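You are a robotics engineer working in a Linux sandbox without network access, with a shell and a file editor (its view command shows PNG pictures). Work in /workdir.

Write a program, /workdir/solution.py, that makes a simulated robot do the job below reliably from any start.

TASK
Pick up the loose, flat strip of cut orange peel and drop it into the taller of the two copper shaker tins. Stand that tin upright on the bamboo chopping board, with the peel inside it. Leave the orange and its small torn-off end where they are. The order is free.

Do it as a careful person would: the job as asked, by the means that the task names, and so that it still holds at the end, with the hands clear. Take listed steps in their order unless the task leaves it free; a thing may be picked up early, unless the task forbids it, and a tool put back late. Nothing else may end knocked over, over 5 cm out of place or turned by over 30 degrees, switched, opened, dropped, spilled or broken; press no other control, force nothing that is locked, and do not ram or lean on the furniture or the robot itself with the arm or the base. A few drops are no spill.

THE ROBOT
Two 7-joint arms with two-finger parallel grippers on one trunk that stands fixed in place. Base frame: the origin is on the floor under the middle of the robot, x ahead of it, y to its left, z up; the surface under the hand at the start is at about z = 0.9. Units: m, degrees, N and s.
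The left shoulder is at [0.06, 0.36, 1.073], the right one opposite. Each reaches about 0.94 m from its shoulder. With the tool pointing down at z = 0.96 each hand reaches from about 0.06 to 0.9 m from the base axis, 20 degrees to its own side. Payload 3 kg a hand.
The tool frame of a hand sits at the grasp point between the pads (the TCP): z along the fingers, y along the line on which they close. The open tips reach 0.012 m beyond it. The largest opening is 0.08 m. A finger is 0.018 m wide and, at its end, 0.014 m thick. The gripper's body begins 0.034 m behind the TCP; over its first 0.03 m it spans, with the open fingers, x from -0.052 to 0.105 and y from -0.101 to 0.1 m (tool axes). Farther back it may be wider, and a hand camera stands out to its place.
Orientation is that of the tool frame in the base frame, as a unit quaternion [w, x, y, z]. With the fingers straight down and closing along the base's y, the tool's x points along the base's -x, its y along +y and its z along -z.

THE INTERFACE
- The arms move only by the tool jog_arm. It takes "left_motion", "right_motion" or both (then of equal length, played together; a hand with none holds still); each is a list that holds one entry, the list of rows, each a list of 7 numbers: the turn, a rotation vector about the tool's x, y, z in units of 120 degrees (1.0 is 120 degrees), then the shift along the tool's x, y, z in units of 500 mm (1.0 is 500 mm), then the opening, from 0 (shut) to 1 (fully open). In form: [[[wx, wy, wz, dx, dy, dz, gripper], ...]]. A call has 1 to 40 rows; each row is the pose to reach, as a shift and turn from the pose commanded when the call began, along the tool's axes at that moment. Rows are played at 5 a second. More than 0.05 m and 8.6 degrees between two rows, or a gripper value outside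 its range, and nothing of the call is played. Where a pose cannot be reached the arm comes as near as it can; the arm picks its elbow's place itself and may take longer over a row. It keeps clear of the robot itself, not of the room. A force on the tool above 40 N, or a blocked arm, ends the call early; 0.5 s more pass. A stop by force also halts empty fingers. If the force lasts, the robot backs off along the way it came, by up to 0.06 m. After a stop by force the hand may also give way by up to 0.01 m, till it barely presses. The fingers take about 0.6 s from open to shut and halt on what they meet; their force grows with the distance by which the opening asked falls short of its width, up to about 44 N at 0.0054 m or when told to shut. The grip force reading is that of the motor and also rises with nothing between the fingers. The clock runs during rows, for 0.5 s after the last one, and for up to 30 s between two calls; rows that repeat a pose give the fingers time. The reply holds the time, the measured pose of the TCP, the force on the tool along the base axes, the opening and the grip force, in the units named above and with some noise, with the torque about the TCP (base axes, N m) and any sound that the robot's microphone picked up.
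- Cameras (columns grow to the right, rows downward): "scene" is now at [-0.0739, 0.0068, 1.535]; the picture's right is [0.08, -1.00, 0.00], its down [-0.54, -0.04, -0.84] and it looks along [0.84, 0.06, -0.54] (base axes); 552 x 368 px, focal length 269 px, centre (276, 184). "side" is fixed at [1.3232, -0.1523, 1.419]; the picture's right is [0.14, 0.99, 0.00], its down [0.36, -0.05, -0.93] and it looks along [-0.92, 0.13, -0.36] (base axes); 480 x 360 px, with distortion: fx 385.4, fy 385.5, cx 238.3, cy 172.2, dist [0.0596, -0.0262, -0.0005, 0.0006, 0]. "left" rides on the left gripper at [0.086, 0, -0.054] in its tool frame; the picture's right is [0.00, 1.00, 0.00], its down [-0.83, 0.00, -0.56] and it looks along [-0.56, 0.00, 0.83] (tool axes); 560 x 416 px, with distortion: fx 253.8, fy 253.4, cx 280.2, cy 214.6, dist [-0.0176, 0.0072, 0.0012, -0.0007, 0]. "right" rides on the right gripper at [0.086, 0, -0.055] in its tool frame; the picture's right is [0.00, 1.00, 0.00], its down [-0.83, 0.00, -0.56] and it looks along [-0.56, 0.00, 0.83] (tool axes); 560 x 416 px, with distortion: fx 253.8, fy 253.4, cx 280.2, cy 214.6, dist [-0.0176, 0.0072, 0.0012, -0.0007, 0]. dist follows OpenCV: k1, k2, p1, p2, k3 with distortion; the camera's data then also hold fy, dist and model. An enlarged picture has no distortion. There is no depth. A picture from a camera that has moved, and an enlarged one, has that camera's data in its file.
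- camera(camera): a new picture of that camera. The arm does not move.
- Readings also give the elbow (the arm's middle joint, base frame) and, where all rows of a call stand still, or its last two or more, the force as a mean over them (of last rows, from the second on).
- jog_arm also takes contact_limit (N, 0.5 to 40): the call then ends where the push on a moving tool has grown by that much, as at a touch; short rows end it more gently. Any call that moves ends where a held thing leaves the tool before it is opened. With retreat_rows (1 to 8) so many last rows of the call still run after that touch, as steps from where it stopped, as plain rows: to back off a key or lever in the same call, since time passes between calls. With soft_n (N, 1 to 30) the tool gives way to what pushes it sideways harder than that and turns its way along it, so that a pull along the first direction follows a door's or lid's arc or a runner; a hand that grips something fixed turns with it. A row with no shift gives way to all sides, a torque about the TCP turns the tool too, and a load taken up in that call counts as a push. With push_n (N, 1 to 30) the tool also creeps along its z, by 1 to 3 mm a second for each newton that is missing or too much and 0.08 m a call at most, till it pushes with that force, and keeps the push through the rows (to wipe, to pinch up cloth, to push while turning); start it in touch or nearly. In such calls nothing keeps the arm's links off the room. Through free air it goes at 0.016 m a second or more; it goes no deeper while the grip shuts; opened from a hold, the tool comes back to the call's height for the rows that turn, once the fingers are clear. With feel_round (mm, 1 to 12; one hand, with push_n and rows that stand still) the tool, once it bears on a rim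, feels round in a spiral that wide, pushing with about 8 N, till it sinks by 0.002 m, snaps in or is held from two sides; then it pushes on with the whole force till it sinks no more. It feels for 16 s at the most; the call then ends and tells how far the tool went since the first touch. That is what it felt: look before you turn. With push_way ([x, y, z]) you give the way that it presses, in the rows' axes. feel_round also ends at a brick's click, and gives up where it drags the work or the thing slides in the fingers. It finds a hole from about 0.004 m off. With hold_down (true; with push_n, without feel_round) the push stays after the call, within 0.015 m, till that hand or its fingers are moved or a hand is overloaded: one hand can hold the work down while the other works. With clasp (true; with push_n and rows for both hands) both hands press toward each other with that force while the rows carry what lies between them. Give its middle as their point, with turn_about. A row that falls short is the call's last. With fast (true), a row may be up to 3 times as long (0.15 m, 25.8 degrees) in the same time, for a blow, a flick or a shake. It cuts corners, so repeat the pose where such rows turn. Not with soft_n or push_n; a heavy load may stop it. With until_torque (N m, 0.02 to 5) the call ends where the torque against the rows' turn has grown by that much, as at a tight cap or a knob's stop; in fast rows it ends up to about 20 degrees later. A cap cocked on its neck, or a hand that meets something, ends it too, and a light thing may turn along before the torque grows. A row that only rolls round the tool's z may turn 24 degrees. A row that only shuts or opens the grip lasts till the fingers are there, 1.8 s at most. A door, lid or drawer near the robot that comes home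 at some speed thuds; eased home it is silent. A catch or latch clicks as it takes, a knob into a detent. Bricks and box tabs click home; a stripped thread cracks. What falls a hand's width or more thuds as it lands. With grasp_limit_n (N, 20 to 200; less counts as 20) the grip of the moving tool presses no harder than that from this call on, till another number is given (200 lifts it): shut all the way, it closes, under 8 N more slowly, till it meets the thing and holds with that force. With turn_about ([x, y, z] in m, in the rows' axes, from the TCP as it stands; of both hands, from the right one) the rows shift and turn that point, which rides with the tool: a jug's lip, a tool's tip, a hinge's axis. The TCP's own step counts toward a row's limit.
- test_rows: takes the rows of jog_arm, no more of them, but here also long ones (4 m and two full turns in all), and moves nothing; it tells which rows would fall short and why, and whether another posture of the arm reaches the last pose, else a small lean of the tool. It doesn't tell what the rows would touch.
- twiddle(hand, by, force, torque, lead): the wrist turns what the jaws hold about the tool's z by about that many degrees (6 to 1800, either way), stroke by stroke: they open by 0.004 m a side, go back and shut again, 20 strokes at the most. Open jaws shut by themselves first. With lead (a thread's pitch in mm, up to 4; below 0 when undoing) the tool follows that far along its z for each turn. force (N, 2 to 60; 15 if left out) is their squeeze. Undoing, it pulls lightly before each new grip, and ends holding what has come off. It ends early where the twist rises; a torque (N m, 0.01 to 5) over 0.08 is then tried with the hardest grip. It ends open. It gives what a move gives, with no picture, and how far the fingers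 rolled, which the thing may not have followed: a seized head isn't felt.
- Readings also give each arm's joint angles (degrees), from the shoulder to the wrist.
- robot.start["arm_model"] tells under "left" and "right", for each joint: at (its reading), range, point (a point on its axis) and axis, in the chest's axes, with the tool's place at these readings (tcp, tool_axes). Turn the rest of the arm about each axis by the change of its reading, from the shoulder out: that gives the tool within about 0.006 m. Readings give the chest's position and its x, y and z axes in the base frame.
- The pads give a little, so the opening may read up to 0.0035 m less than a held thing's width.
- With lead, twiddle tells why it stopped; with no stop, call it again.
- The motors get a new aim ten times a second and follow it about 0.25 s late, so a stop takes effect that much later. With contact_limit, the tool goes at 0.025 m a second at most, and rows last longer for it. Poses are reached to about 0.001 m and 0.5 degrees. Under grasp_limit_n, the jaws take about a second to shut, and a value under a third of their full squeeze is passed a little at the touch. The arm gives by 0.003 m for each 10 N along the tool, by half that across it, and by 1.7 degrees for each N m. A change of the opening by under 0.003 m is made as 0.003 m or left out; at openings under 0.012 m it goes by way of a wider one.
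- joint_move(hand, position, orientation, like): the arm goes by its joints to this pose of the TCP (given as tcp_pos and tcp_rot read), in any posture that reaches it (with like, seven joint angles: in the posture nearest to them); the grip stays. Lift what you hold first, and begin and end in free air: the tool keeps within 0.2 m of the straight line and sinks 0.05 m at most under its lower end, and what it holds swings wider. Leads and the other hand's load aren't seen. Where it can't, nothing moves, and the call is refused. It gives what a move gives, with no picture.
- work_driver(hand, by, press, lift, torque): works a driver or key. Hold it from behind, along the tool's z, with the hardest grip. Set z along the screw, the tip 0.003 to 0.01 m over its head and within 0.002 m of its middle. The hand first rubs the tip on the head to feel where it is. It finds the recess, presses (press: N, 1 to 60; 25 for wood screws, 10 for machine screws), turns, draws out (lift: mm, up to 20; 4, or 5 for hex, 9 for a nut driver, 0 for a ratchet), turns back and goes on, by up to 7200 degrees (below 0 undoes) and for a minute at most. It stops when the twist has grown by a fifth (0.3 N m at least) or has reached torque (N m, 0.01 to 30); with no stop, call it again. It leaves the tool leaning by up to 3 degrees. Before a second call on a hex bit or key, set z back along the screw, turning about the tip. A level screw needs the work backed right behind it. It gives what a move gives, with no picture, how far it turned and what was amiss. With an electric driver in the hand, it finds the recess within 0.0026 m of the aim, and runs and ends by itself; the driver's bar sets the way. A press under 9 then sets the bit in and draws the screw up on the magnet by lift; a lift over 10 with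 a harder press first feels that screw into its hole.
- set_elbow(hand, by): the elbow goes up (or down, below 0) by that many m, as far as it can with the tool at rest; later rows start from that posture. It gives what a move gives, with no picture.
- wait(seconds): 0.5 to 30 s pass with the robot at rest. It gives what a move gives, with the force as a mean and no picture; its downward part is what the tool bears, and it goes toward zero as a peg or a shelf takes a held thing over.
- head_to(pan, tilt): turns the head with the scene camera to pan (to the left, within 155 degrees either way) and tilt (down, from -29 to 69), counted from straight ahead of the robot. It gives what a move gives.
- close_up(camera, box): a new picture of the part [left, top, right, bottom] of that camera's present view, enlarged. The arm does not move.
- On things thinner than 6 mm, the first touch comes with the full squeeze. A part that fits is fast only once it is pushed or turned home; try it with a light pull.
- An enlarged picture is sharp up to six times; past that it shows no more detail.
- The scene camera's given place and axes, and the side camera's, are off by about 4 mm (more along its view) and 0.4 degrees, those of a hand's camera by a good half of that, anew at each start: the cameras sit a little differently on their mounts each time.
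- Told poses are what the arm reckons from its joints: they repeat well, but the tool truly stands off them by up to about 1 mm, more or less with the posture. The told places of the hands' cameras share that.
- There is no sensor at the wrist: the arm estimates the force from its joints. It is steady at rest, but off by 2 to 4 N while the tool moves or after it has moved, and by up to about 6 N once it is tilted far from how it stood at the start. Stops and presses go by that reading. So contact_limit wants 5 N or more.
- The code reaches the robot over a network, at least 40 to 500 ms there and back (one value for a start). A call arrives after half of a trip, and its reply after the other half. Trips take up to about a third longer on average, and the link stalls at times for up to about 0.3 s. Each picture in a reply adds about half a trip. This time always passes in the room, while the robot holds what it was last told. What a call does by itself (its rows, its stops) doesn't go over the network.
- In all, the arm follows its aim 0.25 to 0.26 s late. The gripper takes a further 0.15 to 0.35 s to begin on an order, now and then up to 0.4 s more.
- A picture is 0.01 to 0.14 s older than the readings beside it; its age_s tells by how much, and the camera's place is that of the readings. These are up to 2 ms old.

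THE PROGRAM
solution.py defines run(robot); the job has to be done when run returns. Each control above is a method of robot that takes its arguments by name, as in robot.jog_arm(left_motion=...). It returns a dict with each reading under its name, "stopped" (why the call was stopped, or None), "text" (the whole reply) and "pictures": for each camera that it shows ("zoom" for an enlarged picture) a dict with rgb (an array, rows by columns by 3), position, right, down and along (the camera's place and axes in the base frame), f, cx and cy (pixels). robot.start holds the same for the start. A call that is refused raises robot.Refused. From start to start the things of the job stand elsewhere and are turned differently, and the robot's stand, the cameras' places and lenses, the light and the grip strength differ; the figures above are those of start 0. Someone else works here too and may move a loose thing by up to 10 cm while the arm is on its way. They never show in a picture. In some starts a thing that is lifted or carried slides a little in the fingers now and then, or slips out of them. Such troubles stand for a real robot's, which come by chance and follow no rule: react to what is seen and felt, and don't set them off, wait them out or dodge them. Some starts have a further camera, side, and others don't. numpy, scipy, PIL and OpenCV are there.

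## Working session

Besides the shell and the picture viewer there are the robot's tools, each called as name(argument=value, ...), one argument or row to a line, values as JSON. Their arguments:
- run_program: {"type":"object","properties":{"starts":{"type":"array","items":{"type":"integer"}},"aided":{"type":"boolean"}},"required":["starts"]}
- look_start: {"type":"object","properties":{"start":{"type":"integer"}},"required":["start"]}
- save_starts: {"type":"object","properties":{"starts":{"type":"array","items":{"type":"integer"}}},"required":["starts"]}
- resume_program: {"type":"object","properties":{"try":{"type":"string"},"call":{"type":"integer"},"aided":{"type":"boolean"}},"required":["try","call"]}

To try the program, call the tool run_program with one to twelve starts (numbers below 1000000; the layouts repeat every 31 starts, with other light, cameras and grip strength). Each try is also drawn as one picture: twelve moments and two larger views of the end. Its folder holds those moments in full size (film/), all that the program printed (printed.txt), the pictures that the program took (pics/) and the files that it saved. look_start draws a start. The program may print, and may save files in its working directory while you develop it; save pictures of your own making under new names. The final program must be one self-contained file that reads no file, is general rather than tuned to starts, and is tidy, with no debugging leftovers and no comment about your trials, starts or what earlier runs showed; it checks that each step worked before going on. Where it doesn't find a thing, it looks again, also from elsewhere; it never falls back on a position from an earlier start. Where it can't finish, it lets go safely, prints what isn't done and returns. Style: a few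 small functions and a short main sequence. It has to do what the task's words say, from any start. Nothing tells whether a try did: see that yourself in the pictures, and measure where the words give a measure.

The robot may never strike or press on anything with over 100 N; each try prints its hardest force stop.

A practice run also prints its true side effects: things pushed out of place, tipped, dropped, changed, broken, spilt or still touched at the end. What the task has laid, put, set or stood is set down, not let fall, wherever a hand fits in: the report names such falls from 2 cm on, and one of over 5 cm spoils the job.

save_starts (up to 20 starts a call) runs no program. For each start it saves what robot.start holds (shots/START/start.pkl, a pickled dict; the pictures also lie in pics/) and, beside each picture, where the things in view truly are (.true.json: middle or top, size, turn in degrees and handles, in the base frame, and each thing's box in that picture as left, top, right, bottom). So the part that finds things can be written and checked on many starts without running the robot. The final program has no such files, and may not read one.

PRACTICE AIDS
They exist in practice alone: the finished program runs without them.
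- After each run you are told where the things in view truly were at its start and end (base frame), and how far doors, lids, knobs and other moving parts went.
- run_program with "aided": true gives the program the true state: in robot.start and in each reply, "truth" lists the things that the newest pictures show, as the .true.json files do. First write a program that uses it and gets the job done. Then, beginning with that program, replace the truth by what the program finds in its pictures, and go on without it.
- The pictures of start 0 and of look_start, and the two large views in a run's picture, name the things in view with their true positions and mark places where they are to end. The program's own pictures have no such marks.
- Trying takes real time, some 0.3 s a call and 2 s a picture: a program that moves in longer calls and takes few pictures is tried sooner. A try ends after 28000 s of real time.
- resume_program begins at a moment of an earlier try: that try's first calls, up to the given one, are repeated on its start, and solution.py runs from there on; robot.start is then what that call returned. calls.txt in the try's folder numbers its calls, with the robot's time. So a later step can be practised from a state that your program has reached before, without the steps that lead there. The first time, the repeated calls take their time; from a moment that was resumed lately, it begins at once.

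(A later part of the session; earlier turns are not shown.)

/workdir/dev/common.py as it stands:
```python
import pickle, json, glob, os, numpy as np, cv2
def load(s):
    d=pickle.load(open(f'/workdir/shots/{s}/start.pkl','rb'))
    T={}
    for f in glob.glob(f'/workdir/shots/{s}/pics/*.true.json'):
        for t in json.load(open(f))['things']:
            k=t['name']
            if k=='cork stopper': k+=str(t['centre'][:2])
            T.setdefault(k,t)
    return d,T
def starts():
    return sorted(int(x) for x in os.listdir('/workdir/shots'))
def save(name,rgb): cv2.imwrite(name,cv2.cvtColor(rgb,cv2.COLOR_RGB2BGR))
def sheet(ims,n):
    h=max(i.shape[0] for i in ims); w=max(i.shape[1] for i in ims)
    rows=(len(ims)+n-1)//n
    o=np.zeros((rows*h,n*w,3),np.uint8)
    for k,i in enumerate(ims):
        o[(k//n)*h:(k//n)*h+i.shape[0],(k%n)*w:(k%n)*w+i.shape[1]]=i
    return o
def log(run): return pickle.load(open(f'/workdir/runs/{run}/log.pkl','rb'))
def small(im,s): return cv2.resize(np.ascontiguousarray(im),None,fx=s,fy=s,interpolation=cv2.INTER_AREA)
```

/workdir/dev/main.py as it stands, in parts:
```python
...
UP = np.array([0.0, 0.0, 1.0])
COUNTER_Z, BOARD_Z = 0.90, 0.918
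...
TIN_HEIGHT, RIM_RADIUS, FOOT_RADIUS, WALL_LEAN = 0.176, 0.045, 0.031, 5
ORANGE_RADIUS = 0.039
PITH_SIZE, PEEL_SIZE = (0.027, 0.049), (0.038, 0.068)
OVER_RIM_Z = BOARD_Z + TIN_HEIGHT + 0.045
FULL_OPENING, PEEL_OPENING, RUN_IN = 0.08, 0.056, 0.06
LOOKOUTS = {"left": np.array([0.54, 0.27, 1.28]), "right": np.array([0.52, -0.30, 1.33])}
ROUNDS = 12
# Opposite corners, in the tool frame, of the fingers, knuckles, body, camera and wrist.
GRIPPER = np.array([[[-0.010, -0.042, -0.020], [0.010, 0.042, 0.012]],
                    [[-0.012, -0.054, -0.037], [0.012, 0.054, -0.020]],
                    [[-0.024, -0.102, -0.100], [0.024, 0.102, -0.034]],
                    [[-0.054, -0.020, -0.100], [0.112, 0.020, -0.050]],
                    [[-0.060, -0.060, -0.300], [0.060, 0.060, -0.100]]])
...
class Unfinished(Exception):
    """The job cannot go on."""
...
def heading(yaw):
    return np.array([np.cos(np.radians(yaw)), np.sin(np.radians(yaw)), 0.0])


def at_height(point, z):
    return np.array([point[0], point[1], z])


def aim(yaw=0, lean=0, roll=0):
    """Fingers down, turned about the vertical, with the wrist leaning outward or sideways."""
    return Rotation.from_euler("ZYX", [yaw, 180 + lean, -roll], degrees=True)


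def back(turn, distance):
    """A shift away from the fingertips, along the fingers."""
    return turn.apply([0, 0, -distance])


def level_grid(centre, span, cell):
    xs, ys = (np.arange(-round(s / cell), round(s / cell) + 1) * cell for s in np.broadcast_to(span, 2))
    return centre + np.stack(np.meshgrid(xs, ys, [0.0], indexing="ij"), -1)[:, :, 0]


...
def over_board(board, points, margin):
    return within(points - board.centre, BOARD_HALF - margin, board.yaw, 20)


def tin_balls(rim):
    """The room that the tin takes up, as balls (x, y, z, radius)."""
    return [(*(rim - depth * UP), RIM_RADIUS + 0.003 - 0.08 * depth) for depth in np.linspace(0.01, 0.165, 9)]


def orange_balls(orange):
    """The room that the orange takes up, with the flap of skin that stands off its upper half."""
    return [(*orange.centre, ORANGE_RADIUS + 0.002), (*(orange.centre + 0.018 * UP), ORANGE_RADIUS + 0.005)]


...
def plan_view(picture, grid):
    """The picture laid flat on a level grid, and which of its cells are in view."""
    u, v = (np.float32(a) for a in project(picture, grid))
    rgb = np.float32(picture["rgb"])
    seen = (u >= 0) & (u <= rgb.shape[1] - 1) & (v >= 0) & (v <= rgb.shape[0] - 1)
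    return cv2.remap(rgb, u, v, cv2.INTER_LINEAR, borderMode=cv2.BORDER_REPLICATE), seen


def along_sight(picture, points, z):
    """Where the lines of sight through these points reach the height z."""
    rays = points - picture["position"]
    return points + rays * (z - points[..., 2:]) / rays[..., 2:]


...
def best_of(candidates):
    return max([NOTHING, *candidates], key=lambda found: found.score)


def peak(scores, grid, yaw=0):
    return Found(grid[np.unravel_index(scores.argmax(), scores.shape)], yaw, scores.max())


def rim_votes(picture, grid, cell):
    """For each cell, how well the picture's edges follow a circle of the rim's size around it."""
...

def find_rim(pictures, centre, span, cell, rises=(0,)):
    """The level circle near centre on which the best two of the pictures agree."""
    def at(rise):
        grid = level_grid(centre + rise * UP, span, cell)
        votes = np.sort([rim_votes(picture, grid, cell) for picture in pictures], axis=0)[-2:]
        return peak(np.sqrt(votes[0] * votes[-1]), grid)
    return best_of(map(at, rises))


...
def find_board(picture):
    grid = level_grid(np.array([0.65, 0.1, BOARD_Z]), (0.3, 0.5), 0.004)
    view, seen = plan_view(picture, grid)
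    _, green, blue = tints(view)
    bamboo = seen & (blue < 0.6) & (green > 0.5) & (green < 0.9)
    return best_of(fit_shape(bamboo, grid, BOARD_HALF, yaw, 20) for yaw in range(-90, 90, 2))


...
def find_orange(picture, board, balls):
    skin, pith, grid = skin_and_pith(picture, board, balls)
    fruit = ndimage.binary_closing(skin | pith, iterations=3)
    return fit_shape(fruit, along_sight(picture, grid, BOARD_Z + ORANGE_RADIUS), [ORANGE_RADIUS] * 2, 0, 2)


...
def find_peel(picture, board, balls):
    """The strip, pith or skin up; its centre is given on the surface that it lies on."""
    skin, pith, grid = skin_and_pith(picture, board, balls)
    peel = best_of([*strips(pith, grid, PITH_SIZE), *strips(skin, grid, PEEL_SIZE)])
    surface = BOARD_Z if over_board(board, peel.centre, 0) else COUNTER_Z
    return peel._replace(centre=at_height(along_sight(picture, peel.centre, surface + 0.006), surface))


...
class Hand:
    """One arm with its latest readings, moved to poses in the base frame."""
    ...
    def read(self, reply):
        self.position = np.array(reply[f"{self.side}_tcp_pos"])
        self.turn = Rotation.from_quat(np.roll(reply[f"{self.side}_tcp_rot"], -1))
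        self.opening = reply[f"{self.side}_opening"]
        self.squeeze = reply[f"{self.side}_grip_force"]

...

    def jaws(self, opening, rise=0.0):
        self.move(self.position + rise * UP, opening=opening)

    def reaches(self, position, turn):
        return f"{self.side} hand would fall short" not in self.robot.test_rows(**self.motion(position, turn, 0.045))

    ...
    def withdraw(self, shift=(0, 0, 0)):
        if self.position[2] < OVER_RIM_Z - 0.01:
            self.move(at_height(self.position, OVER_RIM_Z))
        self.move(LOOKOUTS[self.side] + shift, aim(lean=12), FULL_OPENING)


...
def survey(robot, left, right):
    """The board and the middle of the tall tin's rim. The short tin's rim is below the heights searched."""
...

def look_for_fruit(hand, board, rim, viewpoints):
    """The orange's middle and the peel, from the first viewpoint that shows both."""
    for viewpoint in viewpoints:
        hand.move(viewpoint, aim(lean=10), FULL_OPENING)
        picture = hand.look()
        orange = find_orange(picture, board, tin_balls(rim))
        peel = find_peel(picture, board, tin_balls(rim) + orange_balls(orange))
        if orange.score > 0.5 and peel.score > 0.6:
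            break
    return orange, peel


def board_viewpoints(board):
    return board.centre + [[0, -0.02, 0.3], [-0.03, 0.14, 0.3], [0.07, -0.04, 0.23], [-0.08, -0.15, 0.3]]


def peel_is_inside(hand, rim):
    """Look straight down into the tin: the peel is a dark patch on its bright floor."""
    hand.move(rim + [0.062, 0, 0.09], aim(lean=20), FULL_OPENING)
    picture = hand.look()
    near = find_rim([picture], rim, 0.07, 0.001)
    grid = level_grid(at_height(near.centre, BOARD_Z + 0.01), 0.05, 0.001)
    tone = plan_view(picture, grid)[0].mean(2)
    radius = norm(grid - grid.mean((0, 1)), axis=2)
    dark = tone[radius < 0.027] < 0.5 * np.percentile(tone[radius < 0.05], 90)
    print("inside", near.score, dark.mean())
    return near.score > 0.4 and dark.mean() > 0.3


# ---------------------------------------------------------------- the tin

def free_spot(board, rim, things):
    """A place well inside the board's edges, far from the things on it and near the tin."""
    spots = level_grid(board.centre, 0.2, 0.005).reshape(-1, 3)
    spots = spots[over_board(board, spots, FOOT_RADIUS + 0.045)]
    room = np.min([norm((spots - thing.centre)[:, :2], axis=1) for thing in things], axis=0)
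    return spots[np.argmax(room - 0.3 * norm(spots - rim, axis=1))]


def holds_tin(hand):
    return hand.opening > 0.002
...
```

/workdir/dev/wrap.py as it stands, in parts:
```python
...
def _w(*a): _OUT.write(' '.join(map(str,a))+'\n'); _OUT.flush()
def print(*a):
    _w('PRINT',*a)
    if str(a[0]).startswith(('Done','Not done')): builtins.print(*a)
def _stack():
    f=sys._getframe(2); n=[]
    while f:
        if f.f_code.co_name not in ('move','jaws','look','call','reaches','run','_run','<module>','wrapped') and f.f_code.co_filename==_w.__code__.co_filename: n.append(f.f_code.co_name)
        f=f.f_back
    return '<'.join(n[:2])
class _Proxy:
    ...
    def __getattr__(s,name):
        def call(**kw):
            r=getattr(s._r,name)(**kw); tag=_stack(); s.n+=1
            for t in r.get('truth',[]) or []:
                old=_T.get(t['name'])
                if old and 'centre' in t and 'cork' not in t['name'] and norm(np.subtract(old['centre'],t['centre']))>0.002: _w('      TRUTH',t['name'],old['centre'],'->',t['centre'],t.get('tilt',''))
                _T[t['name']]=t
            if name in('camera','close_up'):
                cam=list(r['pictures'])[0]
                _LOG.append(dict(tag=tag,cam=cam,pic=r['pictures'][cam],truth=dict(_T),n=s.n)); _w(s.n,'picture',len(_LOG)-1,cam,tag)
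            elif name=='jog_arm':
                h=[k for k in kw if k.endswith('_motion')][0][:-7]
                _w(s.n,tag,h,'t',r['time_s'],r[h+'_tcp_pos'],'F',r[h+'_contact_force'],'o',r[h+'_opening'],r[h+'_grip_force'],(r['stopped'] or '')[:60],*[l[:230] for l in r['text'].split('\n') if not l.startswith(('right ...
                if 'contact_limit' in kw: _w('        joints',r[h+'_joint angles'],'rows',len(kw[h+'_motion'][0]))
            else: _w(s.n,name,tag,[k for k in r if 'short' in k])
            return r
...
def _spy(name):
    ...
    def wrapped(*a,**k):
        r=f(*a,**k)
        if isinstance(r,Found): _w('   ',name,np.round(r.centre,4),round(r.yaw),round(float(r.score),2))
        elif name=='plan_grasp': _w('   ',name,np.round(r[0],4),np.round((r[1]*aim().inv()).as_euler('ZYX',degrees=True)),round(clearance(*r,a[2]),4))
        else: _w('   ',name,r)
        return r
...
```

View /workdir/dev/s.png

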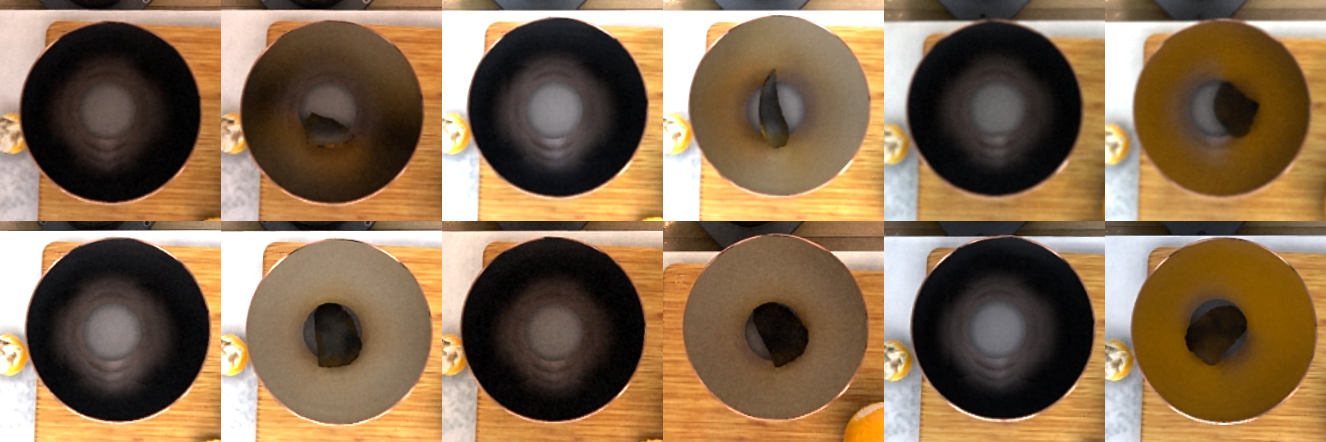

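```bash
cd /workdir/dev; cp main.py main_v1.py; python3 - <<'E'
s=open('main.py').read()
def rep(a,b):
    global s
    assert s.count(a)==1,(a,s.count(a)); s=s.replace(a,b)
rep('''    def jaws(self, opening, rise=0.0):''','''    def feel_to(self, position, turn=None, step=0.01):
        """Move till there, or in touch. The force is a rough estimate, so a touch counts once it repeats."""
        for attempt in range(4):
            before = self.position
            if self.move(position, turn, step=step, contact_limit=6):
                return True
            if attempt and norm(self.position - before) < 0.002:
                break
        return False

    def jaws(self, opening, rise=0.0):''')
rep("ROUNDS = 12","ROUNDS = 10")
rep("0.056, 0.06","0.056, 0.05")
a=s.index("def look_for_fruit")
s=s[:a]+'''def look_for_fruit(hand, board, rim, viewpoints):
    """The orange and the peel (None if unseen), from the first viewpoint that shows both."""
    for viewpoint in viewpoints:
        hand.move(viewpoint, aim(lean=10), FULL_OPENING)
        picture = hand.look()
        orange = find_orange(picture, board, tin_balls(rim))
        peel = find_peel(picture, board, tin_balls(rim) + orange_balls(orange))
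        if orange.score > 0.5 and peel.score > 0.6:
            return orange, peel
    return orange, None


def board_viewpoints(board):
    return board.centre + [[0, -0.02, 0.3], [-0.03, 0.14, 0.3], [0.07, -0.04, 0.23], [-0.06, -0.13, 0.3]]


def rim_in_view(hand, rim):
    """The middle of the rim as the hand's camera sees it now, or None."""
    near = find_rim([hand.look()], rim, 0.16, 0.0015)
    return near.centre if near.score > 0.33 else None


def agrees(seen, expected):
    return seen is not None and norm(seen - expected) < 0.01


def peel_is_inside(hand, rim):
    """Seen from straight above, an empty tin has an even floor and black walls.

    The peel shows as a dark patch on that floor, and the walls mirror it.
    """
    hand.move(rim + [0.062, 0, 0.09], aim(lean=20), FULL_OPENING)
    picture = hand.look()
    near = find_rim([picture], rim, 0.06, 0.001)
    grid = level_grid(at_height(near.centre, BOARD_Z + 0.01), 0.08, 0.001)
    tone = plan_view(picture, grid)[0][..., 0]
    radius = norm(grid - grid.mean((0, 1)), axis=2)
    tone /= np.percentile(tone[radius < 0.05], 90)
    patch = np.mean(tone[radius < 0.027] < 0.5)
    walls = np.median(tone[(radius > 0.065) & (radius < 0.078)])
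    print("inside", near.score, patch, walls)
    return near.score > 0.3 and agrees(near.centre, rim) and (patch > 0.12 or walls > 0.5)


# ---------------------------------------------------------------- the tin

def free_spot(board, rim, orange, peel):
    """A place well inside the board's edges, far from the fruit, with the orange not in the way to it."""
    spots = level_grid(board.centre, 0.2, 0.005).reshape(-1, 3)
    spots = spots[over_board(board, spots, FOOT_RADIUS + 0.045)]
    room = np.min([norm((spots - thing.centre)[:, :2], axis=1) for thing in (orange, peel or orange)], axis=0)
    way = np.linspace(rim, spots, 12)[1:] - orange.centre
    blocked = (norm(way[..., :2], axis=2) < ORANGE_RADIUS + RIM_RADIUS + 0.01).any(0)
    return spots[np.argmax(room - 0.3 * norm(spots - rim, axis=1) - blocked)]


def holds_tin(hand):
    return hand.asked == 0 and hand.opening > 0.0012


def grip_tin(hand, rim):
    """Pinch the tin's wall below the rim, looking twice on the way. True if it is held."""
    hand.move(rim + PINCH + 0.16 * UP, aim(), 0.04)
    rim = rim_in_view(hand, rim)
    if rim is None or not hand.feel_to(rim + PINCH + 0.05 * UP, aim(roll=WALL_LEAN)):
        return False
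    seen = rim_in_view(hand, rim)
    if agrees(seen, rim) and hand.feel_to(seen + PINCH):
        hand.jaws(0)
    return holds_tin(hand)


def carry_tin(hand, stops):
    """Take the tin low over these places while it is held, and lower it till it stands."""
    height = COUNTER_Z + TIN_HEIGHT + 0.05
    for stop in stops:
        if not (hand.move(at_height(stop, height) + PINCH, step=0.02) and holds_tin(hand)):
            break
    if holds_tin(hand):
        hand.feel_to(at_height(hand.position, height + PINCH[2] - 0.06), step=0.004)


def stand_tin_on_board(left, right, board, rim):
    spot = free_spot(board, rim, *look_for_fruit(left, board, rim, board_viewpoints(board)))
    left.withdraw([0, 0.08, 0])
    if grip_tin(right, rim):
        start = right.position - PINCH
        drawn_back = [] if over_board(board, start, 0) or start[0] < spot[0] else [(spot[0], start[1])]
        carry_tin(right, [start, *drawn_back, spot])
    right.jaws(0.03)
    right.move(right.position + back(right.turn, 0.06))


# ---------------------------------------------------------------- the peel

def clearance(position, turn, balls):
    """The least gap between gripper and balls on the way to this pose: down, then along the fingers."""
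    way = [position + back(turn, min(s, RUN_IN)) + max(s - RUN_IN, 0) * UP for s in np.arange(0, 0.2, 0.015)]
    balls = np.array(balls)
    centres = ((balls[:, :3] - np.array(way)[:, None]) @ turn.as_matrix())[:, :, None]
    gaps = norm(centres - np.clip(centres, GRIPPER[:, 0], GRIPPER[:, 1]), axis=3)
    return (gaps - balls[:, 3:]).min()


def plan_grasp(hand, peel, balls):
    """A pose well in reach with the jaws across the strip, as plain as the things around allow, or None."""
    plans = []
    for flip, skew, lean, shift in product((0, 180), (-12, 0, 12), (-25, 0, 15, 20, 25), (-0.012, 0, 0.012)):
        yaw = (peel.yaw + flip + skew + 180) % 360 - 180
        pose = peel.centre + shift * heading(peel.yaw) + 0.014 * UP, aim(yaw, lean)
        gap = clearance(*pose, balls)
        if abs(yaw) < 120 and gap > -0.003:
            oddness = 1e-4 * (abs(lean) + 2 * abs(skew) + abs(yaw) / 3) + 0.2 * abs(shift)
            plans.append((oddness - min(gap, 0.015), pose))
    for _, (position, turn) in sorted(plans, key=lambda plan: plan[0]):
        if all(hand.reaches(position + back(turn, s), turn) for s in (RUN_IN + 0.02, 0)):
            return position, turn
    return None


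def holds_peel(hand):
    return hand.asked < PEEL_SIZE[0] and hand.squeeze > 0.4


def carry_peel(hand, position, turn):
    """The soft strip's shifting can end a move early, so go on for as long as it is felt."""
    for _ in range(3):
        if hand.move(position, turn, step=0.03) or not holds_peel(hand):
            break
    return holds_peel(hand) and norm(hand.position - position) < 0.015


def pick_peel(hand, board, peel, balls, position, turn):
    """Touch down on both sides of the strip, close till it bows, and lift. True if it came along."""
    entry = position + back(turn, RUN_IN)
    hand.move(at_height(entry, OVER_RIM_Z), turn, PEEL_OPENING)
    hand.move(entry, turn, step=0.03)
    hand.feel_to(position + back(turn, 0.025), turn)
    seen = find_peel(hand.look(), board, balls)
    if seen.score > 0.5 and agrees(seen.centre, peel.centre):
        hand.feel_to(position + seen.centre - peel.centre + back(turn, -0.008), turn, step=0.003)
        if hand.position[2] < position[2] + 0.006:
            hand.jaws(0.036, rise=0.001)
            hand.jaws(0.018, rise=0.005)
    return carry_peel(hand, entry, turn) and carry_peel(hand, at_height(position, OVER_RIM_Z), aim())


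def drop_peel(hand, rim, offset):
    """Bring the strip over the tin and into its mouth, seeing each time that the tin is there, and open."""
    for _ in range(3):
        if not carry_peel(hand, at_height(rim - offset, OVER_RIM_Z), aim()):
            return
        seen = rim_in_view(hand, rim)
        if agrees(seen, rim):
            hand.feel_to(at_height(seen - offset, rim[2]), aim())
            if agrees(rim_in_view(hand, seen), seen):
                hand.jaws(0.045)
                return
            carry_peel(hand, at_height(hand.position, OVER_RIM_Z), aim())
        rim = rim if seen is None else seen


def lay_peel_back(hand, position, turn):
    entry = position + back(turn, RUN_IN)
    for stop in (at_height(entry, OVER_RIM_Z), entry):
        carry_peel(hand, stop, turn)
    hand.feel_to(position + 0.01 * UP, turn)
    hand.jaws(PEEL_OPENING)
    hand.move(entry, turn)


def put_peel_in_tin(left, right, board, rim):
    orange, peel = look_for_fruit(left, board, rim, board_viewpoints(board))
    if peel:
        nearby = at_height(peel.centre, OVER_RIM_Z) + [[0.02, 0, 0], [0.04, -0.05, 0], [0.04, 0.05, 0]]
        orange, peel = look_for_fruit(left, board, rim, nearby)
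    if not peel:
        return
    balls = tin_balls(rim) + orange_balls(orange)
    grasp = plan_grasp(left, peel, balls)
    if grasp is None:
        stand_tin_on_board(left, right, board, rim)
    elif pick_peel(left, board, peel, balls, *grasp):
        drop_peel(left, rim, (aim() * grasp[1].inv()).apply(peel.centre - grasp[0]))
    if holds_peel(left):
        lay_peel_back(left, *grasp)


# ---------------------------------------------------------------- the job

def run(robot):
    left, right = Hand(robot, "left"), Hand(robot, "right")
    undone = "the tin is not on the board and the peel is not in it"
    try:
        robot.head_to(pan=-10, tilt=42)
        for _ in range(ROUNDS):
            board, rim = survey(robot, left, right)
            if not over_board(board, rim, FOOT_RADIUS + 0.01):
                stand_tin_on_board(left, right, board, rim)
            elif not peel_is_inside(left, rim):
                undone = "the peel is not in the tin"
                put_peel_in_tin(left, right, board, rim)
            else:
                print("Done: the tall tin stands on the board with the peel inside it.")
                break
        else:
            raise Unfinished("the tries are used up")
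    except (Unfinished, robot.Refused) as reason:
        print(f"Not done: {undone} ({reason}).")
    left.withdraw()
    right.withdraw()
'''
rep('''ORANGE_RADIUS = 0.039
''','''PINCH = np.array([0, 0.0015 - RIM_RADIUS, -0.02])  # from the middle of the rim to the grasp point
ORANGE_RADIUS = 0.039
''')
open('main.py','w').write(s)
w=open('wrap.py').read()
w=w.replace("""                if 'contact_limit' in kw: _w('        joints',r[h+'_joint angles'],'rows',len(kw[h+'_motion'][0]))\n""","")
w=w.replace("elif name=='plan_grasp': _w","elif name=='plan_grasp' and r is not None: _w").replace("'move','jaws',","'move','feel_to','rim_in_view','jaws',").replace("l[:230]","l[:160]")
open('wrap.py','w').write(w)
E
cat > t9.py <<'E'
from common import *
import main as M
from main import *
import glob
M.print=lambda *a: out.append('%.2f/%.2f/%.2f'%a[1:])
for run in sorted(glob.glob('/workdir/runs/01[346]_*')):
    run=run.split('/')[-1]; out=[]; L=log(run); fp=[]; rs=[]
    b=find_board(L[0]['pic'])
    for e in L:
        T=e['truth']; rim=np.array(T['large copper shaker tin']['centre'])+[0,0,.088]
        class H:
            move=lambda *a,**k:True
            look=lambda s:e['pic']
        if e['tag']=='peel_is_inside': peel_is_inside(H(),rim)
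        if e['tag'].startswith(('grip_tin','drop_peel')):
            f=find_rim([e['pic']],rim,0.16,0.0015); rs.append('%.2f:%.0f'%(f.score,1000*norm(f.centre-rim)))
        if e['cam']=='left' and norm((T['orange peel']['centre']-rim)[:2])<0.03 and not e['tag'].startswith('drop') and e is not L[0]:
            o=find_orange(e['pic'],b,tin_balls(rim)); p=find_peel(e['pic'],b,tin_balls(rim)+orange_balls(o)); fp.append(round(float(p.score),2))
    print(run[2:],*out,'| rim',*rs,'| false peel',fp)
E
python3 t9.py; cat main.py wrap.py > ../solution.py
```

```text
3_start2 0.82/0.00/0.07 0.79/0.85/0.93 | rim 0.89:0 0.66:0 0.64:3 | false peel [0.0, 0.15]
4_start10 0.93/0.00/0.07 0.67/0.93/0.95 | rim 0.86:3 0.72:2 0.58:2 | false peel [0.14, 0.03]
4_start11 0.91/0.00/0.10 0.76/0.92/0.95 | rim 0.80:3 0.75:3 0.61:3 | false peel [0.0, 0.1]
4_start12 0.80/0.00/0.10 0.53/1.00/0.96 | rim 0.82:0 0.73:0 0.57:1 | false peel [0.07, 0.1]
4_start13 0.86/0.00/0.06 0.79/1.00/0.95 | rim 0.91:3 0.72:5 0.51:3 | false peel [0.0, 0.17]
4_start14 0.94/0.00/0.07 0.86/0.26/0.67 | rim 0.86:0 0.71:2 0.63:3 | false peel [0.05, 0.17, 0.16, 0.03, 0.17, 0.04]
4_start15 0.90/0.00/0.10 0.77/0.92/0.95 | rim 0.83:5 0.39:3 0.61:2 | false peel [0.0, 0.11]
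4_start16 0.82/0.00/0.07 0.82/0.00/0.09 0.54/0.89/0.95 | rim 0.72:3 0.44:4 0.59:3 0.45:0 | false peel [0.03, 0.18]
4_start17 0.63/0.00/0.08 0.67/0.47/1.00 | rim 0.91:1 0.66:0 0.38:2 | false peel [0.0, 0.13]
4_start18 0.92/0.00/0.10 0.76/0.92/0.95 | rim 0.84:3 0.75:3 0.51:2 | false peel [0.2, 0.14]
4_start19 0.91/0.00/0.08 0.91/0.00/0.08 0.69/0.91/0.95 | rim 0.81:3 0.60:1 0.53:3 | false peel [0.0, 0.12]
4_start20 0.75/0.00/0.10 0.73/1.00/0.95 | rim 0.77:2 0.52:2 0.47:2 | false peel [0.0, 0.12]
4_start3 0.92/0.00/0.10 0.81/0.43/1.04 | rim 0.89:2 0.55:2 0.58:2 | false peel [0.0, 0.1]
6_start16 0.85/0.00/0.07 0.82/0.00/0.09 0.55/0.93/0.95 | rim 0.71:3 0.40:3 0.74:1 0.44:4 0.46:0 | false peel [0.0, 0.14]
6_start19 0.89/0.00/0.08 0.68/0.93/0.94 | rim 0.81:3 0.60:1 0.53:3 | false peel [0.11, 0.1]
```

```bash
cd /workdir/dev; cat > t10.py <<'E'
from common import *
from main import *
import glob
res={}
for run in sorted(glob.glob('/workdir/runs/01[346]_*')):
    for e in log(run.split('/')[-1]):
        if e['tag'].startswith(('grip_tin','drop_peel','peel_is')):
            rim=np.array(e['truth']['large copper shaker tin']['centre'])+[0,0,.088]
            for cell in (0.0015,0.002,0.0025,0.003):
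                g=level_grid(rim+[.0007,.0004,0],0.16,cell); v=rim_votes(e['pic'],g,cell); d=norm(g-rim,axis=2)
                f=peak(v,g); res.setdefault(cell,[]).append((f.score,v[d>0.015].max(),norm(f.centre-rim)*1000))
for c,r in res.items():
    r=np.array(r); print(c,'true min/5%/med',np.round(np.percentile(r[:,0],[0,5,50]),2),'spurious max/95%',np.round(np.percentile(r[:,1],[100,95]),2),'err max/med',np.round(np.percentile(r[:,2],[100,50]),1))
E
python3 t10.py
```

```text
0.0015 true min/5%/med [0.38 0.44 0.73] spurious max/95% [0.32 0.3 ] err max/med [4.2 2.1]
0.002 true min/5%/med [0.39 0.49 0.74] spurious max/95% [0.35 0.33] err max/med [4.7 2.1]
0.0025 true min/5%/med [0.38 0.49 0.73] spurious max/95% [0.37 0.35] err max/med [5.4 2.2]
0.003 true min/5%/med [0.37 0.48 0.72] spurious max/95% [0.38 0.35] err max/med [4.1 2.3]
```

```bash
cd /workdir/dev; cat > t10.py <<'E'
from common import *
from main import *
import glob
res={}
for run in sorted(glob.glob('/workdir/runs/01[346]_*')):
    for e in log(run.split('/')[-1]):
        if e['tag'].startswith(('grip_tin','drop_peel','peel_is')):
            rim=np.array(e['truth']['large copper shaker tin']['centre'])+[0,0,.088]
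            for cell,rises in ((0.0015,(-.004,0,.004)),(0.0015,(-.005,-.0025,0,.0025,.005)),(0.002,(-.004,0,.004))):
                fs=[];sp=0
                for r in rises:
                    g=level_grid(rim+[.0007,.0004,r],0.16,cell); v=rim_votes(e['pic'],g,cell); d=norm((g-rim)[...,:2],axis=2)
                    fs.append(peak(v,g)); sp=max(sp,v[d>0.02].max())
                f=best_of(fs); res.setdefault((cell,len(rises)),[]).append((f.score,sp,norm(along_sight(e['pic'],f.centre,rim[2])-rim)*1000))
for c,r in res.items():
    r=np.array(r); print(c,'true min/5%/med',np.round(np.percentile(r[:,0],[0,5,50]),2),'spurious max/95%',np.round(np.percentile(r[:,1],[100,95]),2),'err max/med',np.round(np.percentile(r[:,2],[100,50]),1))
E
python3 t10.py
```

```text
(0.0015, 3) true min/5%/med [0.51 0.53 0.77] spurious max/95% [0.35 0.31] err max/med [5.4 2.1]
(0.0015, 5) true min/5%/med [0.52 0.54 0.77] spurious max/95% [0.35 0.31] err max/med [5.7 2.1]
(0.002, 3) true min/5%/med [0.49 0.52 0.75] spurious max/95% [0.34 0.33] err max/med [5.6 2.5]
```

```bash
cd /workdir/dev; python3 - <<'E'
s=open('main.py').read()
def rep(a,b):
    global s
    assert s.count(a)==1,(a,s.count(a)); s=s.replace(a,b)
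rep('''def rim_in_view(hand, rim):
    """The middle of the rim as the hand's camera sees it now, or None."""
    near = find_rim([hand.look()], rim, 0.16, 0.0015)
    return near.centre if near.score > 0.33 else None


def agrees(seen, expected):
    return seen is not None and norm(seen - expected) < 0.01
''','''def rim_near(picture, rim):
    """The middle of the rim as one close picture shows it, or None."""
    near = find_rim([picture], rim, 0.16, 0.0015, (-0.004, 0, 0.004))
    return along_sight(picture, near.centre, rim[2]) if near.score > 0.4 else None


def agrees(seen, expected, tolerance=0.01):
    return seen is not None and norm(seen - expected) < tolerance
''')
rep("cell, rises=(0,)):","cell, rises):")
rep('''    near = find_rim([picture], rim, 0.06, 0.001)
    grid = level_grid(at_height(near.centre, BOARD_Z + 0.01), 0.08, 0.001)
''','''    seen = rim_near(picture, rim)
    if not agrees(seen, rim, 0.02):
        return False
    grid = level_grid(at_height(seen, BOARD_Z + 0.01), 0.08, 0.001)
''')
rep('''    print("inside", near.score, patch, walls)
    return near.score > 0.3 and agrees(near.centre, rim) and (patch > 0.12 or walls > 0.5)''','''    print("inside", patch, walls)
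    return patch > 0.12 or walls > 0.4''')
rep('''    rim = rim_in_view(hand, rim)
    if rim is None or not hand.feel_to(rim + PINCH + 0.05 * UP, aim(roll=WALL_LEAN)):
        return False
    seen = rim_in_view(hand, rim)
    if agrees(seen, rim) and hand.feel_to(seen + PINCH):
        hand.jaws(0)
    return holds_tin(hand)
''','''    for height in (0.05, 0):
        seen = rim_near(hand.look(), rim)
        if not (agrees(seen, rim, 0.02) and hand.feel_to(seen + PINCH + height * UP, aim(roll=WALL_LEAN))):
            return False
        rim = seen
    hand.jaws(0)
    return holds_tin(hand)
''')
rep("def drop_peel(hand, rim, offset):","def drop_peel(hand, board, rim, offset):")
rep("drop_peel(left, rim, (aim()","drop_peel(left, board, rim, (aim()")
rep("        seen = rim_in_view(hand, rim)\n        if agrees(seen, rim):","        seen = rim_near(hand.look(), rim)\n        if agrees(seen, rim):")
rep("if agrees(rim_in_view(hand, seen), seen):","if agrees(rim_near(hand.look(), seen), seen):")
rep("        rim = rim if seen is None else seen\n","        elif seen is not None and over_board(board, seen, 0):\n            rim = seen\n")
open('main.py','w').write(s)
E
cat main.py wrap.py > ../solution.py; python3 -m pyflakes main.py 2>/dev/null; python3 -c "import main"
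```

```text
(no output)
```

run_program(
  starts=[21,22,23,24,25,26,27,28],
  aided=true,
)

```text
start 21: the program ran to its end; ended at 99 s after 60 calls; force stops 0; side effects: none; picture: runs/017_start21/film.png
truly, at the start (base frame, m): orange peel middle [0.651, 0.201, 0.923]; large copper shaker tin middle [0.479, -0.107, 0.988], turned 81.0 degrees; chopping board top [0.578, 0.192, 0.918], turned 88.0 degrees; cork stopper middle [0.7, -0.089, 1.158], turned 129.0 degrees; bitters cap middle [0.62, -0.096, 1.062], turned 112.0 degrees; cork stopper middle [0.804, -0.159, 1.158], turned 142.0 degrees; half-lifted orange peel middle [0.618, 0.213, 0.968], turned 90.0 degrees; bitters bottle middle [0.62, -0.096, 0.984], turned 112.0 degrees; part-peeled orange middle [0.591, 0.237, 0.955], turned 90.0 degrees; rye whiskey bottle middle [0.7, -0.089, 1.029], turned 129.0 degrees
truly, at the end (base frame, m): orange peel middle [0.505, 0.093, 0.971]; large copper shaker tin middle [0.504, 0.094, 1.007], turned 79.0 degrees; chopping board top [0.578, 0.192, 0.918], turned 88.0 degrees; cork stopper middle [0.7, -0.089, 1.158], turned 129.0 degrees; half-lifted orange peel middle [0.618, 0.213, 0.968], turned 90.0 degrees; part-peeled orange middle [0.591, 0.237, 0.955], turned 90.0 degrees; bitters cap middle [0.62, -0.096, 1.062], turned 112.0 degrees; cork stopper middle [0.804, -0.159, 1.158], turned 142.0 degrees; bamboo chopping board middle [0.578, 0.192, 0.909], turned 88.0 degrees; tall copper jigger middle [0.6, -0.465, 0.961], turned 90.0 degrees; gilt glass mug middle [0.636, -0.294, 0.946], turned 18.0 degrees; gilt rocks glass middle [0.485, -0.4, 0.946], turned 110.0 degrees; small copper shaker tin middle [0.475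, -0.515, 0.964], turned 90.0 degrees; bitters bottle middle [0.62, -0.096, 0.984], turned 112.0 degrees; rye whiskey bottle middle [0.7, -0.089, 1.029], turned 129.0 degrees; black muddler middle [0.59, -0.575, 1.004], turned 90.0 degrees
truly, parts that move: syrup pump slides from 0 (shut) to 13 (open) mm: -0 at the start, -0 to -0 on the way, -0 at the end
Done: the tall tin stands on the board with the peel inside it.

start 22: the program ran to its end; ended at 112 s after 75 calls; force stops 0; side effects: none; picture: runs/017_start22/film.png
truly, at the start (base frame, m): orange peel middle [0.701, 0.151, 0.923]; large copper shaker tin middle [0.561, -0.21, 0.988], turned -88.0 degrees; chopping board top [0.628, 0.142, 0.918], turned 88.0 degrees; cork stopper middle [0.75, -0.139, 1.158], turned 129.0 degrees; bitters cap middle [0.67, -0.146, 1.062], turned 112.0 degrees; cork stopper middle [0.854, -0.209, 1.158], turned 142.0 degrees; half-lifted orange peel middle [0.668, 0.163, 0.968], turned 90.0 degrees; part-peeled orange middle [0.641, 0.187, 0.955], turned 90.0 degrees; bitters bottle middle [0.67, -0.146, 0.984], turned 112.0 degrees; rye whiskey bottle middle [0.75, -0.139, 1.029], turned 129.0 degrees; bamboo chopping board middle [0.628, 0.142, 0.909], turned 88.0 degrees; gilt glass mug middle [0.686, -0.344, 0.946], turned 18.0 degrees; torn orange end middle [0.582, -0.067, 0.917], turned 90.0 degrees
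truly, at the end (base frame, m): orange peel middle [0.56, 0.046, 0.936]; large copper shaker tin middle [0.557, 0.041, 1.007], turned -85.0 degrees; chopping board top [0.628, 0.142, 0.918], turned 88.0 degrees; cork stopper middle [0.75, -0.139, 1.158], turned 129.0 degrees; bitters cap middle [0.67, -0.146, 1.062], turned 112.0 degrees; part-peeled orange middle [0.641, 0.187, 0.955], turned 90.0 degrees; half-lifted orange peel middle [0.668, 0.163, 0.968], turned 90.0 degrees; cork stopper middle [0.854, -0.209, 1.158], turned 142.0 degrees; bamboo chopping board middle [0.628, 0.142, 0.909], turned 88.0 degrees; bitters bottle middle [0.67, -0.146, 0.984], turned 112.0 degrees; gilt rocks glass middle [0.535, -0.45, 0.946], turned 110.0 degrees; gilt glass mug middle [0.686, -0.344, 0.946], turned 18.0 degrees; rye whiskey bottle middle [0.75, -0.139, 1.029], turned 129.0 degrees; tall copper jigger middle [0.65, -0.515, 0.961], turned 90.0 degrees
truly, parts that move: syrup pump slides from 0 (shut) to 13 (open) mm: -0 at the start, -0 to -0 on the way, -0 at the end
Done: the tall tin stands on the board with the peel inside it.

start 23: the program ran to its end; ended at 103 s after 60 calls; force stops 0; side effects: none; picture: runs/017_start23/film.png
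truly, at the start (base frame, m): orange peel middle [0.651, 0.102, 0.923]; large copper shaker tin middle [0.49, -0.338, 0.988], turned -47.0 degrees; chopping board top [0.578, 0.093, 0.918], turned 88.0 degrees; half-lifted orange peel middle [0.618, 0.113, 0.968], turned 90.0 degrees; part-peeled orange middle [0.591, 0.138, 0.955], turned 90.0 degrees; cork stopper middle [0.7, -0.189, 1.158], turned 129.0 degrees; bitters cap middle [0.62, -0.195, 1.062], turned 112.0 degrees; bamboo chopping board middle [0.578, 0.093, 0.909], turned 88.0 degrees; cork stopper middle [0.804, -0.258, 1.158], turned 142.0 degrees; bitters bottle middle [0.62, -0.195, 0.984], turned 112.0 degrees
truly, at the end (base frame, m): orange peel middle [0.501, -0.011, 0.939]; large copper shaker tin middle [0.508, -0.012, 1.007], turned -48.0 degrees; chopping board top [0.578, 0.093, 0.918], turned 88.0 degrees; cork stopper middle [0.7, -0.189, 1.158], turned 129.0 degrees; bitters cap middle [0.62, -0.195, 1.062], turned 112.0 degrees; cork stopper middle [0.804, -0.258, 1.158], turned 142.0 degrees; part-peeled orange middle [0.591, 0.138, 0.955], turned 90.0 degrees; half-lifted orange peel middle [0.618, 0.113, 0.968], turned 90.0 degrees; syrup pump middle [0.538, 0.6, 1.08], slid to -0.0 (shut 0.0, open 0.013); bitters bottle middle [0.62, -0.195, 0.984], turned 112.0 degrees; rye whiskey bottle middle [0.7, -0.189, 1.029], turned 129.0 degrees; bamboo chopping board middle [0.578, 0.093, 0.909], turned 88.0 degrees; gilt glass mug middle [0.637, -0.394, 0.946], turned 18.0 degrees; wheat whiskey bottle middle [0.804, -0.258, 1.029], turned 142.0 degrees; gilt rocks glass middle [0.485, -0.5, 0.946], turned 110.0 degrees
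truly, parts that move: syrup pump slides from 0 (shut) to 13 (open) mm: -0 at the start, -0 to -0 on the way, -0 at the end
Done: the tall tin stands on the board with the peel inside it.

start 24: the program ran to its end; ended at 106 s after 65 calls; force stops 0; side effects: none; picture: runs/017_start24/film.png
truly, at the start (base frame, m): orange peel middle [0.701, 0.202, 0.923]; large copper shaker tin middle [0.574, -0.096, 0.988], turned -180.0 degrees; chopping board top [0.628, 0.193, 0.918], turned 88.0 degrees; cork stopper middle [0.75, -0.089, 1.158], turned 129.0 degrees; bitters cap middle [0.67, -0.095, 1.062], turned 112.0 degrees; half-lifted orange peel middle [0.668, 0.213, 0.968], turned 90.0 degrees; part-peeled orange middle [0.641, 0.238, 0.955], turned 90.0 degrees; bamboo chopping board middle [0.628, 0.193, 0.909], turned 88.0 degrees; cork stopper middle [0.854, -0.158, 1.158], turned 142.0 degrees
truly, at the end (base frame, m): orange peel middle [0.552, 0.105, 0.95]; large copper shaker tin middle [0.561, 0.093, 1.007], turned -173.0 degrees; chopping board top [0.628, 0.193, 0.918], turned 88.0 degrees; part-peeled orange middle [0.641, 0.238, 0.955], turned 90.0 degrees; half-lifted orange peel middle [0.668, 0.213, 0.968], turned 90.0 degrees; cork stopper middle [0.75, -0.089, 1.158], turned 129.0 degrees; bitters cap middle [0.67, -0.095, 1.062], turned 112.0 degrees; bamboo chopping board middle [0.628, 0.193, 0.909], turned 88.0 degrees; cork stopper middle [0.854, -0.158, 1.158], turned 142.0 degrees; gilt rocks glass middle [0.535, -0.4, 0.946], turned 110.0 degrees; tall copper jigger middle [0.65, -0.465, 0.961], turned 90.0 degrees; small copper shaker tin middle [0.525, -0.515, 0.964], turned 90.0 degrees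; gilt glass mug middle [0.687, -0.294, 0.946], turned 18.0 degrees; bitters bottle middle [0.67, -0.095, 0.984], turned 112.0 degrees
truly, parts that move: syrup pump slides from 0 (shut) to 13 (open) mm: -0 at the start, -0 to -0 on the way, -0 at the end
Done: the tall tin stands on the board with the peel inside it.

start 25: the program ran to its end; ended at 112 s after 75 calls; force stops 0; side effects: none; picture: runs/017_start25/film.png
truly, at the start (base frame, m): orange peel middle [0.651, 0.102, 0.923]; large copper shaker tin middle [0.49, -0.211, 0.988], turned -173.0 degrees; chopping board top [0.578, 0.093, 0.918], turned 88.0 degrees; cork stopper middle [0.7, -0.189, 1.158], turned 129.0 degrees; bitters cap middle [0.62, -0.195, 1.062], turned 112.0 degrees; half-lifted orange peel middle [0.618, 0.113, 0.968], turned 90.0 degrees; part-peeled orange middle [0.591, 0.138, 0.955], turned 90.0 degrees; cork stopper middle [0.804, -0.258, 1.158], turned 142.0 degrees; bitters bottle middle [0.62, -0.195, 0.984], turned 112.0 degrees; rye whiskey bottle middle [0.7, -0.189, 1.029], turned 129.0 degrees; bamboo chopping board middle [0.578, 0.093, 0.909], turned 88.0 degrees; torn orange end middle [0.532, -0.117, 0.917], turned 90.0 degrees; gilt glass mug middle [0.637, -0.394, 0.946], turned 18.0 degrees
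truly, at the end (base frame, m): orange peel middle [0.493, 0.0, 0.936]; large copper shaker tin middle [0.487, -0.002, 1.007], turned -165.0 degrees; chopping board top [0.578, 0.093, 0.918], turned 88.0 degrees; cork stopper middle [0.7, -0.189, 1.158], turned 129.0 degrees; bitters cap middle [0.62, -0.195, 1.062], turned 112.0 degrees; cork stopper middle [0.804, -0.258, 1.158], turned 142.0 degrees; part-peeled orange middle [0.591, 0.138, 0.955], turned 90.0 degrees; half-lifted orange peel middle [0.618, 0.113, 0.968], turned 90.0 degrees; syrup pump middle [0.538, 0.6, 1.08], slid to -0.0 (shut 0.0, open 0.013); bitters bottle middle [0.62, -0.195, 0.984], turned 112.0 degrees; rye whiskey bottle middle [0.7, -0.189, 1.029], turned 129.0 degrees; bamboo chopping board middle [0.578, 0.093, 0.909], turned 88.0 degrees; gilt glass mug middle [0.637, -0.394, 0.946], turned 18.0 degrees; wheat whiskey bottle middle [0.804, -0.258, 1.029], turned 142.0 degrees; gilt rocks glass middle [0.485, -0.5, 0.946], turned 110.0 degrees
truly, parts that move: syrup pump slides from 0 (shut) to 13 (open) mm: -0 at the start, -0 to -0 on the way, -0 at the end
Done: the tall tin stands on the board with the peel inside it.

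start 26: the program ran to its end; ended at 99 s after 60 calls; force stops 0; side effects: none; picture: runs/017_start26/film.png
truly, at the start (base frame, m): orange peel middle [0.701, 0.152, 0.923]; large copper shaker tin middle [0.501, -0.17, 0.988], turned 98.0 degrees; chopping board top [0.628, 0.143, 0.918], turned 88.0 degrees; cork stopper middle [0.75, -0.139, 1.158], turned 129.0 degrees; bitters cap middle [0.67, -0.145, 1.062], turned 112.0 degrees; part-peeled orange middle [0.641, 0.188, 0.955], turned 90.0 degrees; half-lifted orange peel middle [0.668, 0.163, 0.968], turned 90.0 degrees
truly, at the end (base frame, m): orange peel middle [0.556, 0.054, 0.941]; large copper shaker tin middle [0.551, 0.046, 1.007], turned 104.0 degrees; chopping board top [0.628, 0.143, 0.918], turned 88.0 degrees; cork stopper middle [0.75, -0.139, 1.158], turned 129.0 degrees; bitters cap middle [0.67, -0.145, 1.062], turned 112.0 degrees; part-peeled orange middle [0.641, 0.188, 0.955], turned 90.0 degrees; half-lifted orange peel middle [0.668, 0.163, 0.968], turned 90.0 degrees; cork stopper middle [0.854, -0.208, 1.158], turned 142.0 degrees; bamboo chopping board middle [0.628, 0.143, 0.909], turned 88.0 degrees; bitters bottle middle [0.67, -0.145, 0.984], turned 112.0 degrees; gilt rocks glass middle [0.535, -0.45, 0.946], turned 110.0 degrees; gilt glass mug middle [0.687, -0.344, 0.946], turned 18.0 degrees; rye whiskey bottle middle [0.75, -0.139, 1.029], turned 129.0 degrees; tall copper jigger middle [0.65, -0.515, 0.961], turned 90.0 degrees
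truly, parts that move: syrup pump slides from 0 (shut) to 13 (open) mm: -0 at the start, -0 to -0 on the way, -0 at the end
Done: the tall tin stands on the board with the peel inside it.

start 27: the program ran to its end; ended at 85 s after 59 calls; force stops 0; side effects: none; picture: runs/017_start27/film.png
truly, at the start (base frame, m): orange peel middle [0.701, 0.201, 0.923]; large copper shaker tin middle [0.519, -0.238, 0.988], turned 55.0 degrees; chopping board top [0.628, 0.192, 0.918], turned 88.0 degrees; cork stopper middle [0.75, -0.089, 1.158], turned 129.0 degrees; bitters cap middle [0.67, -0.096, 1.062], turned 112.0 degrees; cork stopper middle [0.854, -0.159, 1.158], turned 142.0 degrees; bitters bottle middle [0.67, -0.096, 0.984], turned 112.0 degrees; rye whiskey bottle middle [0.75, -0.089, 1.029], turned 129.0 degrees; gilt glass mug middle [0.686, -0.294, 0.946], turned 18.0 degrees; gilt rocks glass middle [0.535, -0.4, 0.946], turned 110.0 degrees; half-lifted orange peel middle [0.668, 0.213, 0.968], turned 90.0 degrees; part-peeled orange middle [0.641, 0.237, 0.955], turned 90.0 degrees; torn orange end middle [0.582, -0.017, 0.917], turned 90.0 degrees; tall copper jigger middle [0.65, -0.465, 0.961], turned 90.0 degrees
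truly, at the end (base frame, m): orange peel middle [0.558, 0.099, 0.936]; large copper shaker tin middle [0.556, 0.093, 1.007], turned 52.0 degrees; chopping board top [0.628, 0.192, 0.918], turned 88.0 degrees; part-peeled orange middle [0.641, 0.237, 0.955], turned 90.0 degrees; half-lifted orange peel middle [0.668, 0.213, 0.968], turned 90.0 degrees; cork stopper middle [0.75, -0.089, 1.158], turned 129.0 degrees; bitters cap middle [0.67, -0.096, 1.062], turned 112.0 degrees; bamboo chopping board middle [0.628, 0.192, 0.909], turned 88.0 degrees; cork stopper middle [0.854, -0.159, 1.158], turned 142.0 degrees; gilt rocks glass middle [0.535, -0.4, 0.946], turned 110.0 degrees; tall copper jigger middle [0.65, -0.465, 0.961], turned 90.0 degrees; small copper shaker tin middle [0.525, -0.515, 0.964], turned 90.0 degrees; gilt glass mug middle [0.686, -0.294, 0.946], turned 18.0 degrees; bitters bottle middle [0.67, -0.096, 0.984], turned 112.0 degrees
truly, parts that move: syrup pump slides from 0 (shut) to 13 (open) mm: -0 at the start, -0 to -0 on the way, -0 at the end
Done: the tall tin stands on the board with the peel inside it.

start 28: the program ran to its end; ended at 85 s after 60 calls; force stops 0; side effects: none; picture: runs/017_start28/film.png
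truly, at the start (base frame, m): orange peel middle [0.651, 0.152, 0.923]; large copper shaker tin middle [0.49, -0.295, 0.988], turned -80.0 degrees; chopping board top [0.578, 0.143, 0.918], turned 88.0 degrees; cork stopper middle [0.7, -0.139, 1.158], turned 129.0 degrees; bitters cap middle [0.62, -0.145, 1.062], turned 112.0 degrees; cork stopper middle [0.804, -0.208, 1.158], turned 142.0 degrees; gilt rocks glass middle [0.485, -0.45, 0.946], turned 110.0 degrees; bitters bottle middle [0.62, -0.145, 0.984], turned 112.0 degrees; half-lifted orange peel middle [0.618, 0.163, 0.968], turned 90.0 degrees
truly, at the end (base frame, m): orange peel middle [0.504, 0.04, 0.936]; large copper shaker tin middle [0.509, 0.037, 1.007], turned -77.0 degrees; chopping board top [0.578, 0.143, 0.918], turned 88.0 degrees; cork stopper middle [0.7, -0.139, 1.158], turned 129.0 degrees; bitters cap middle [0.62, -0.145, 1.062], turned 112.0 degrees; part-peeled orange middle [0.591, 0.188, 0.955], turned 90.0 degrees; half-lifted orange peel middle [0.618, 0.163, 0.968], turned 90.0 degrees; cork stopper middle [0.804, -0.208, 1.158], turned 142.0 degrees; bamboo chopping board middle [0.578, 0.143, 0.909], turned 88.0 degrees; bitters bottle middle [0.62, -0.145, 0.984], turned 112.0 degrees; rye whiskey bottle middle [0.7, -0.139, 1.029], turned 129.0 degrees; gilt glass mug middle [0.637, -0.344, 0.946], turned 18.0 degrees; syrup pump middle [0.538, 0.65, 1.08], slid to -0.0 (shut 0.0, open 0.013); gilt rocks glass middle [0.485, -0.45, 0.946], turned 110.0 degrees; tall copper jigger middle [0.6, -0.515, 0.961], turned 90.0 degrees
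truly, parts that move: syrup pump slides from 0 (shut) to 13 (open) mm: -0 at the start, -0 to -0 on the way, -0 at the end
Done: the tall tin stands on the board with the peel inside it.
```

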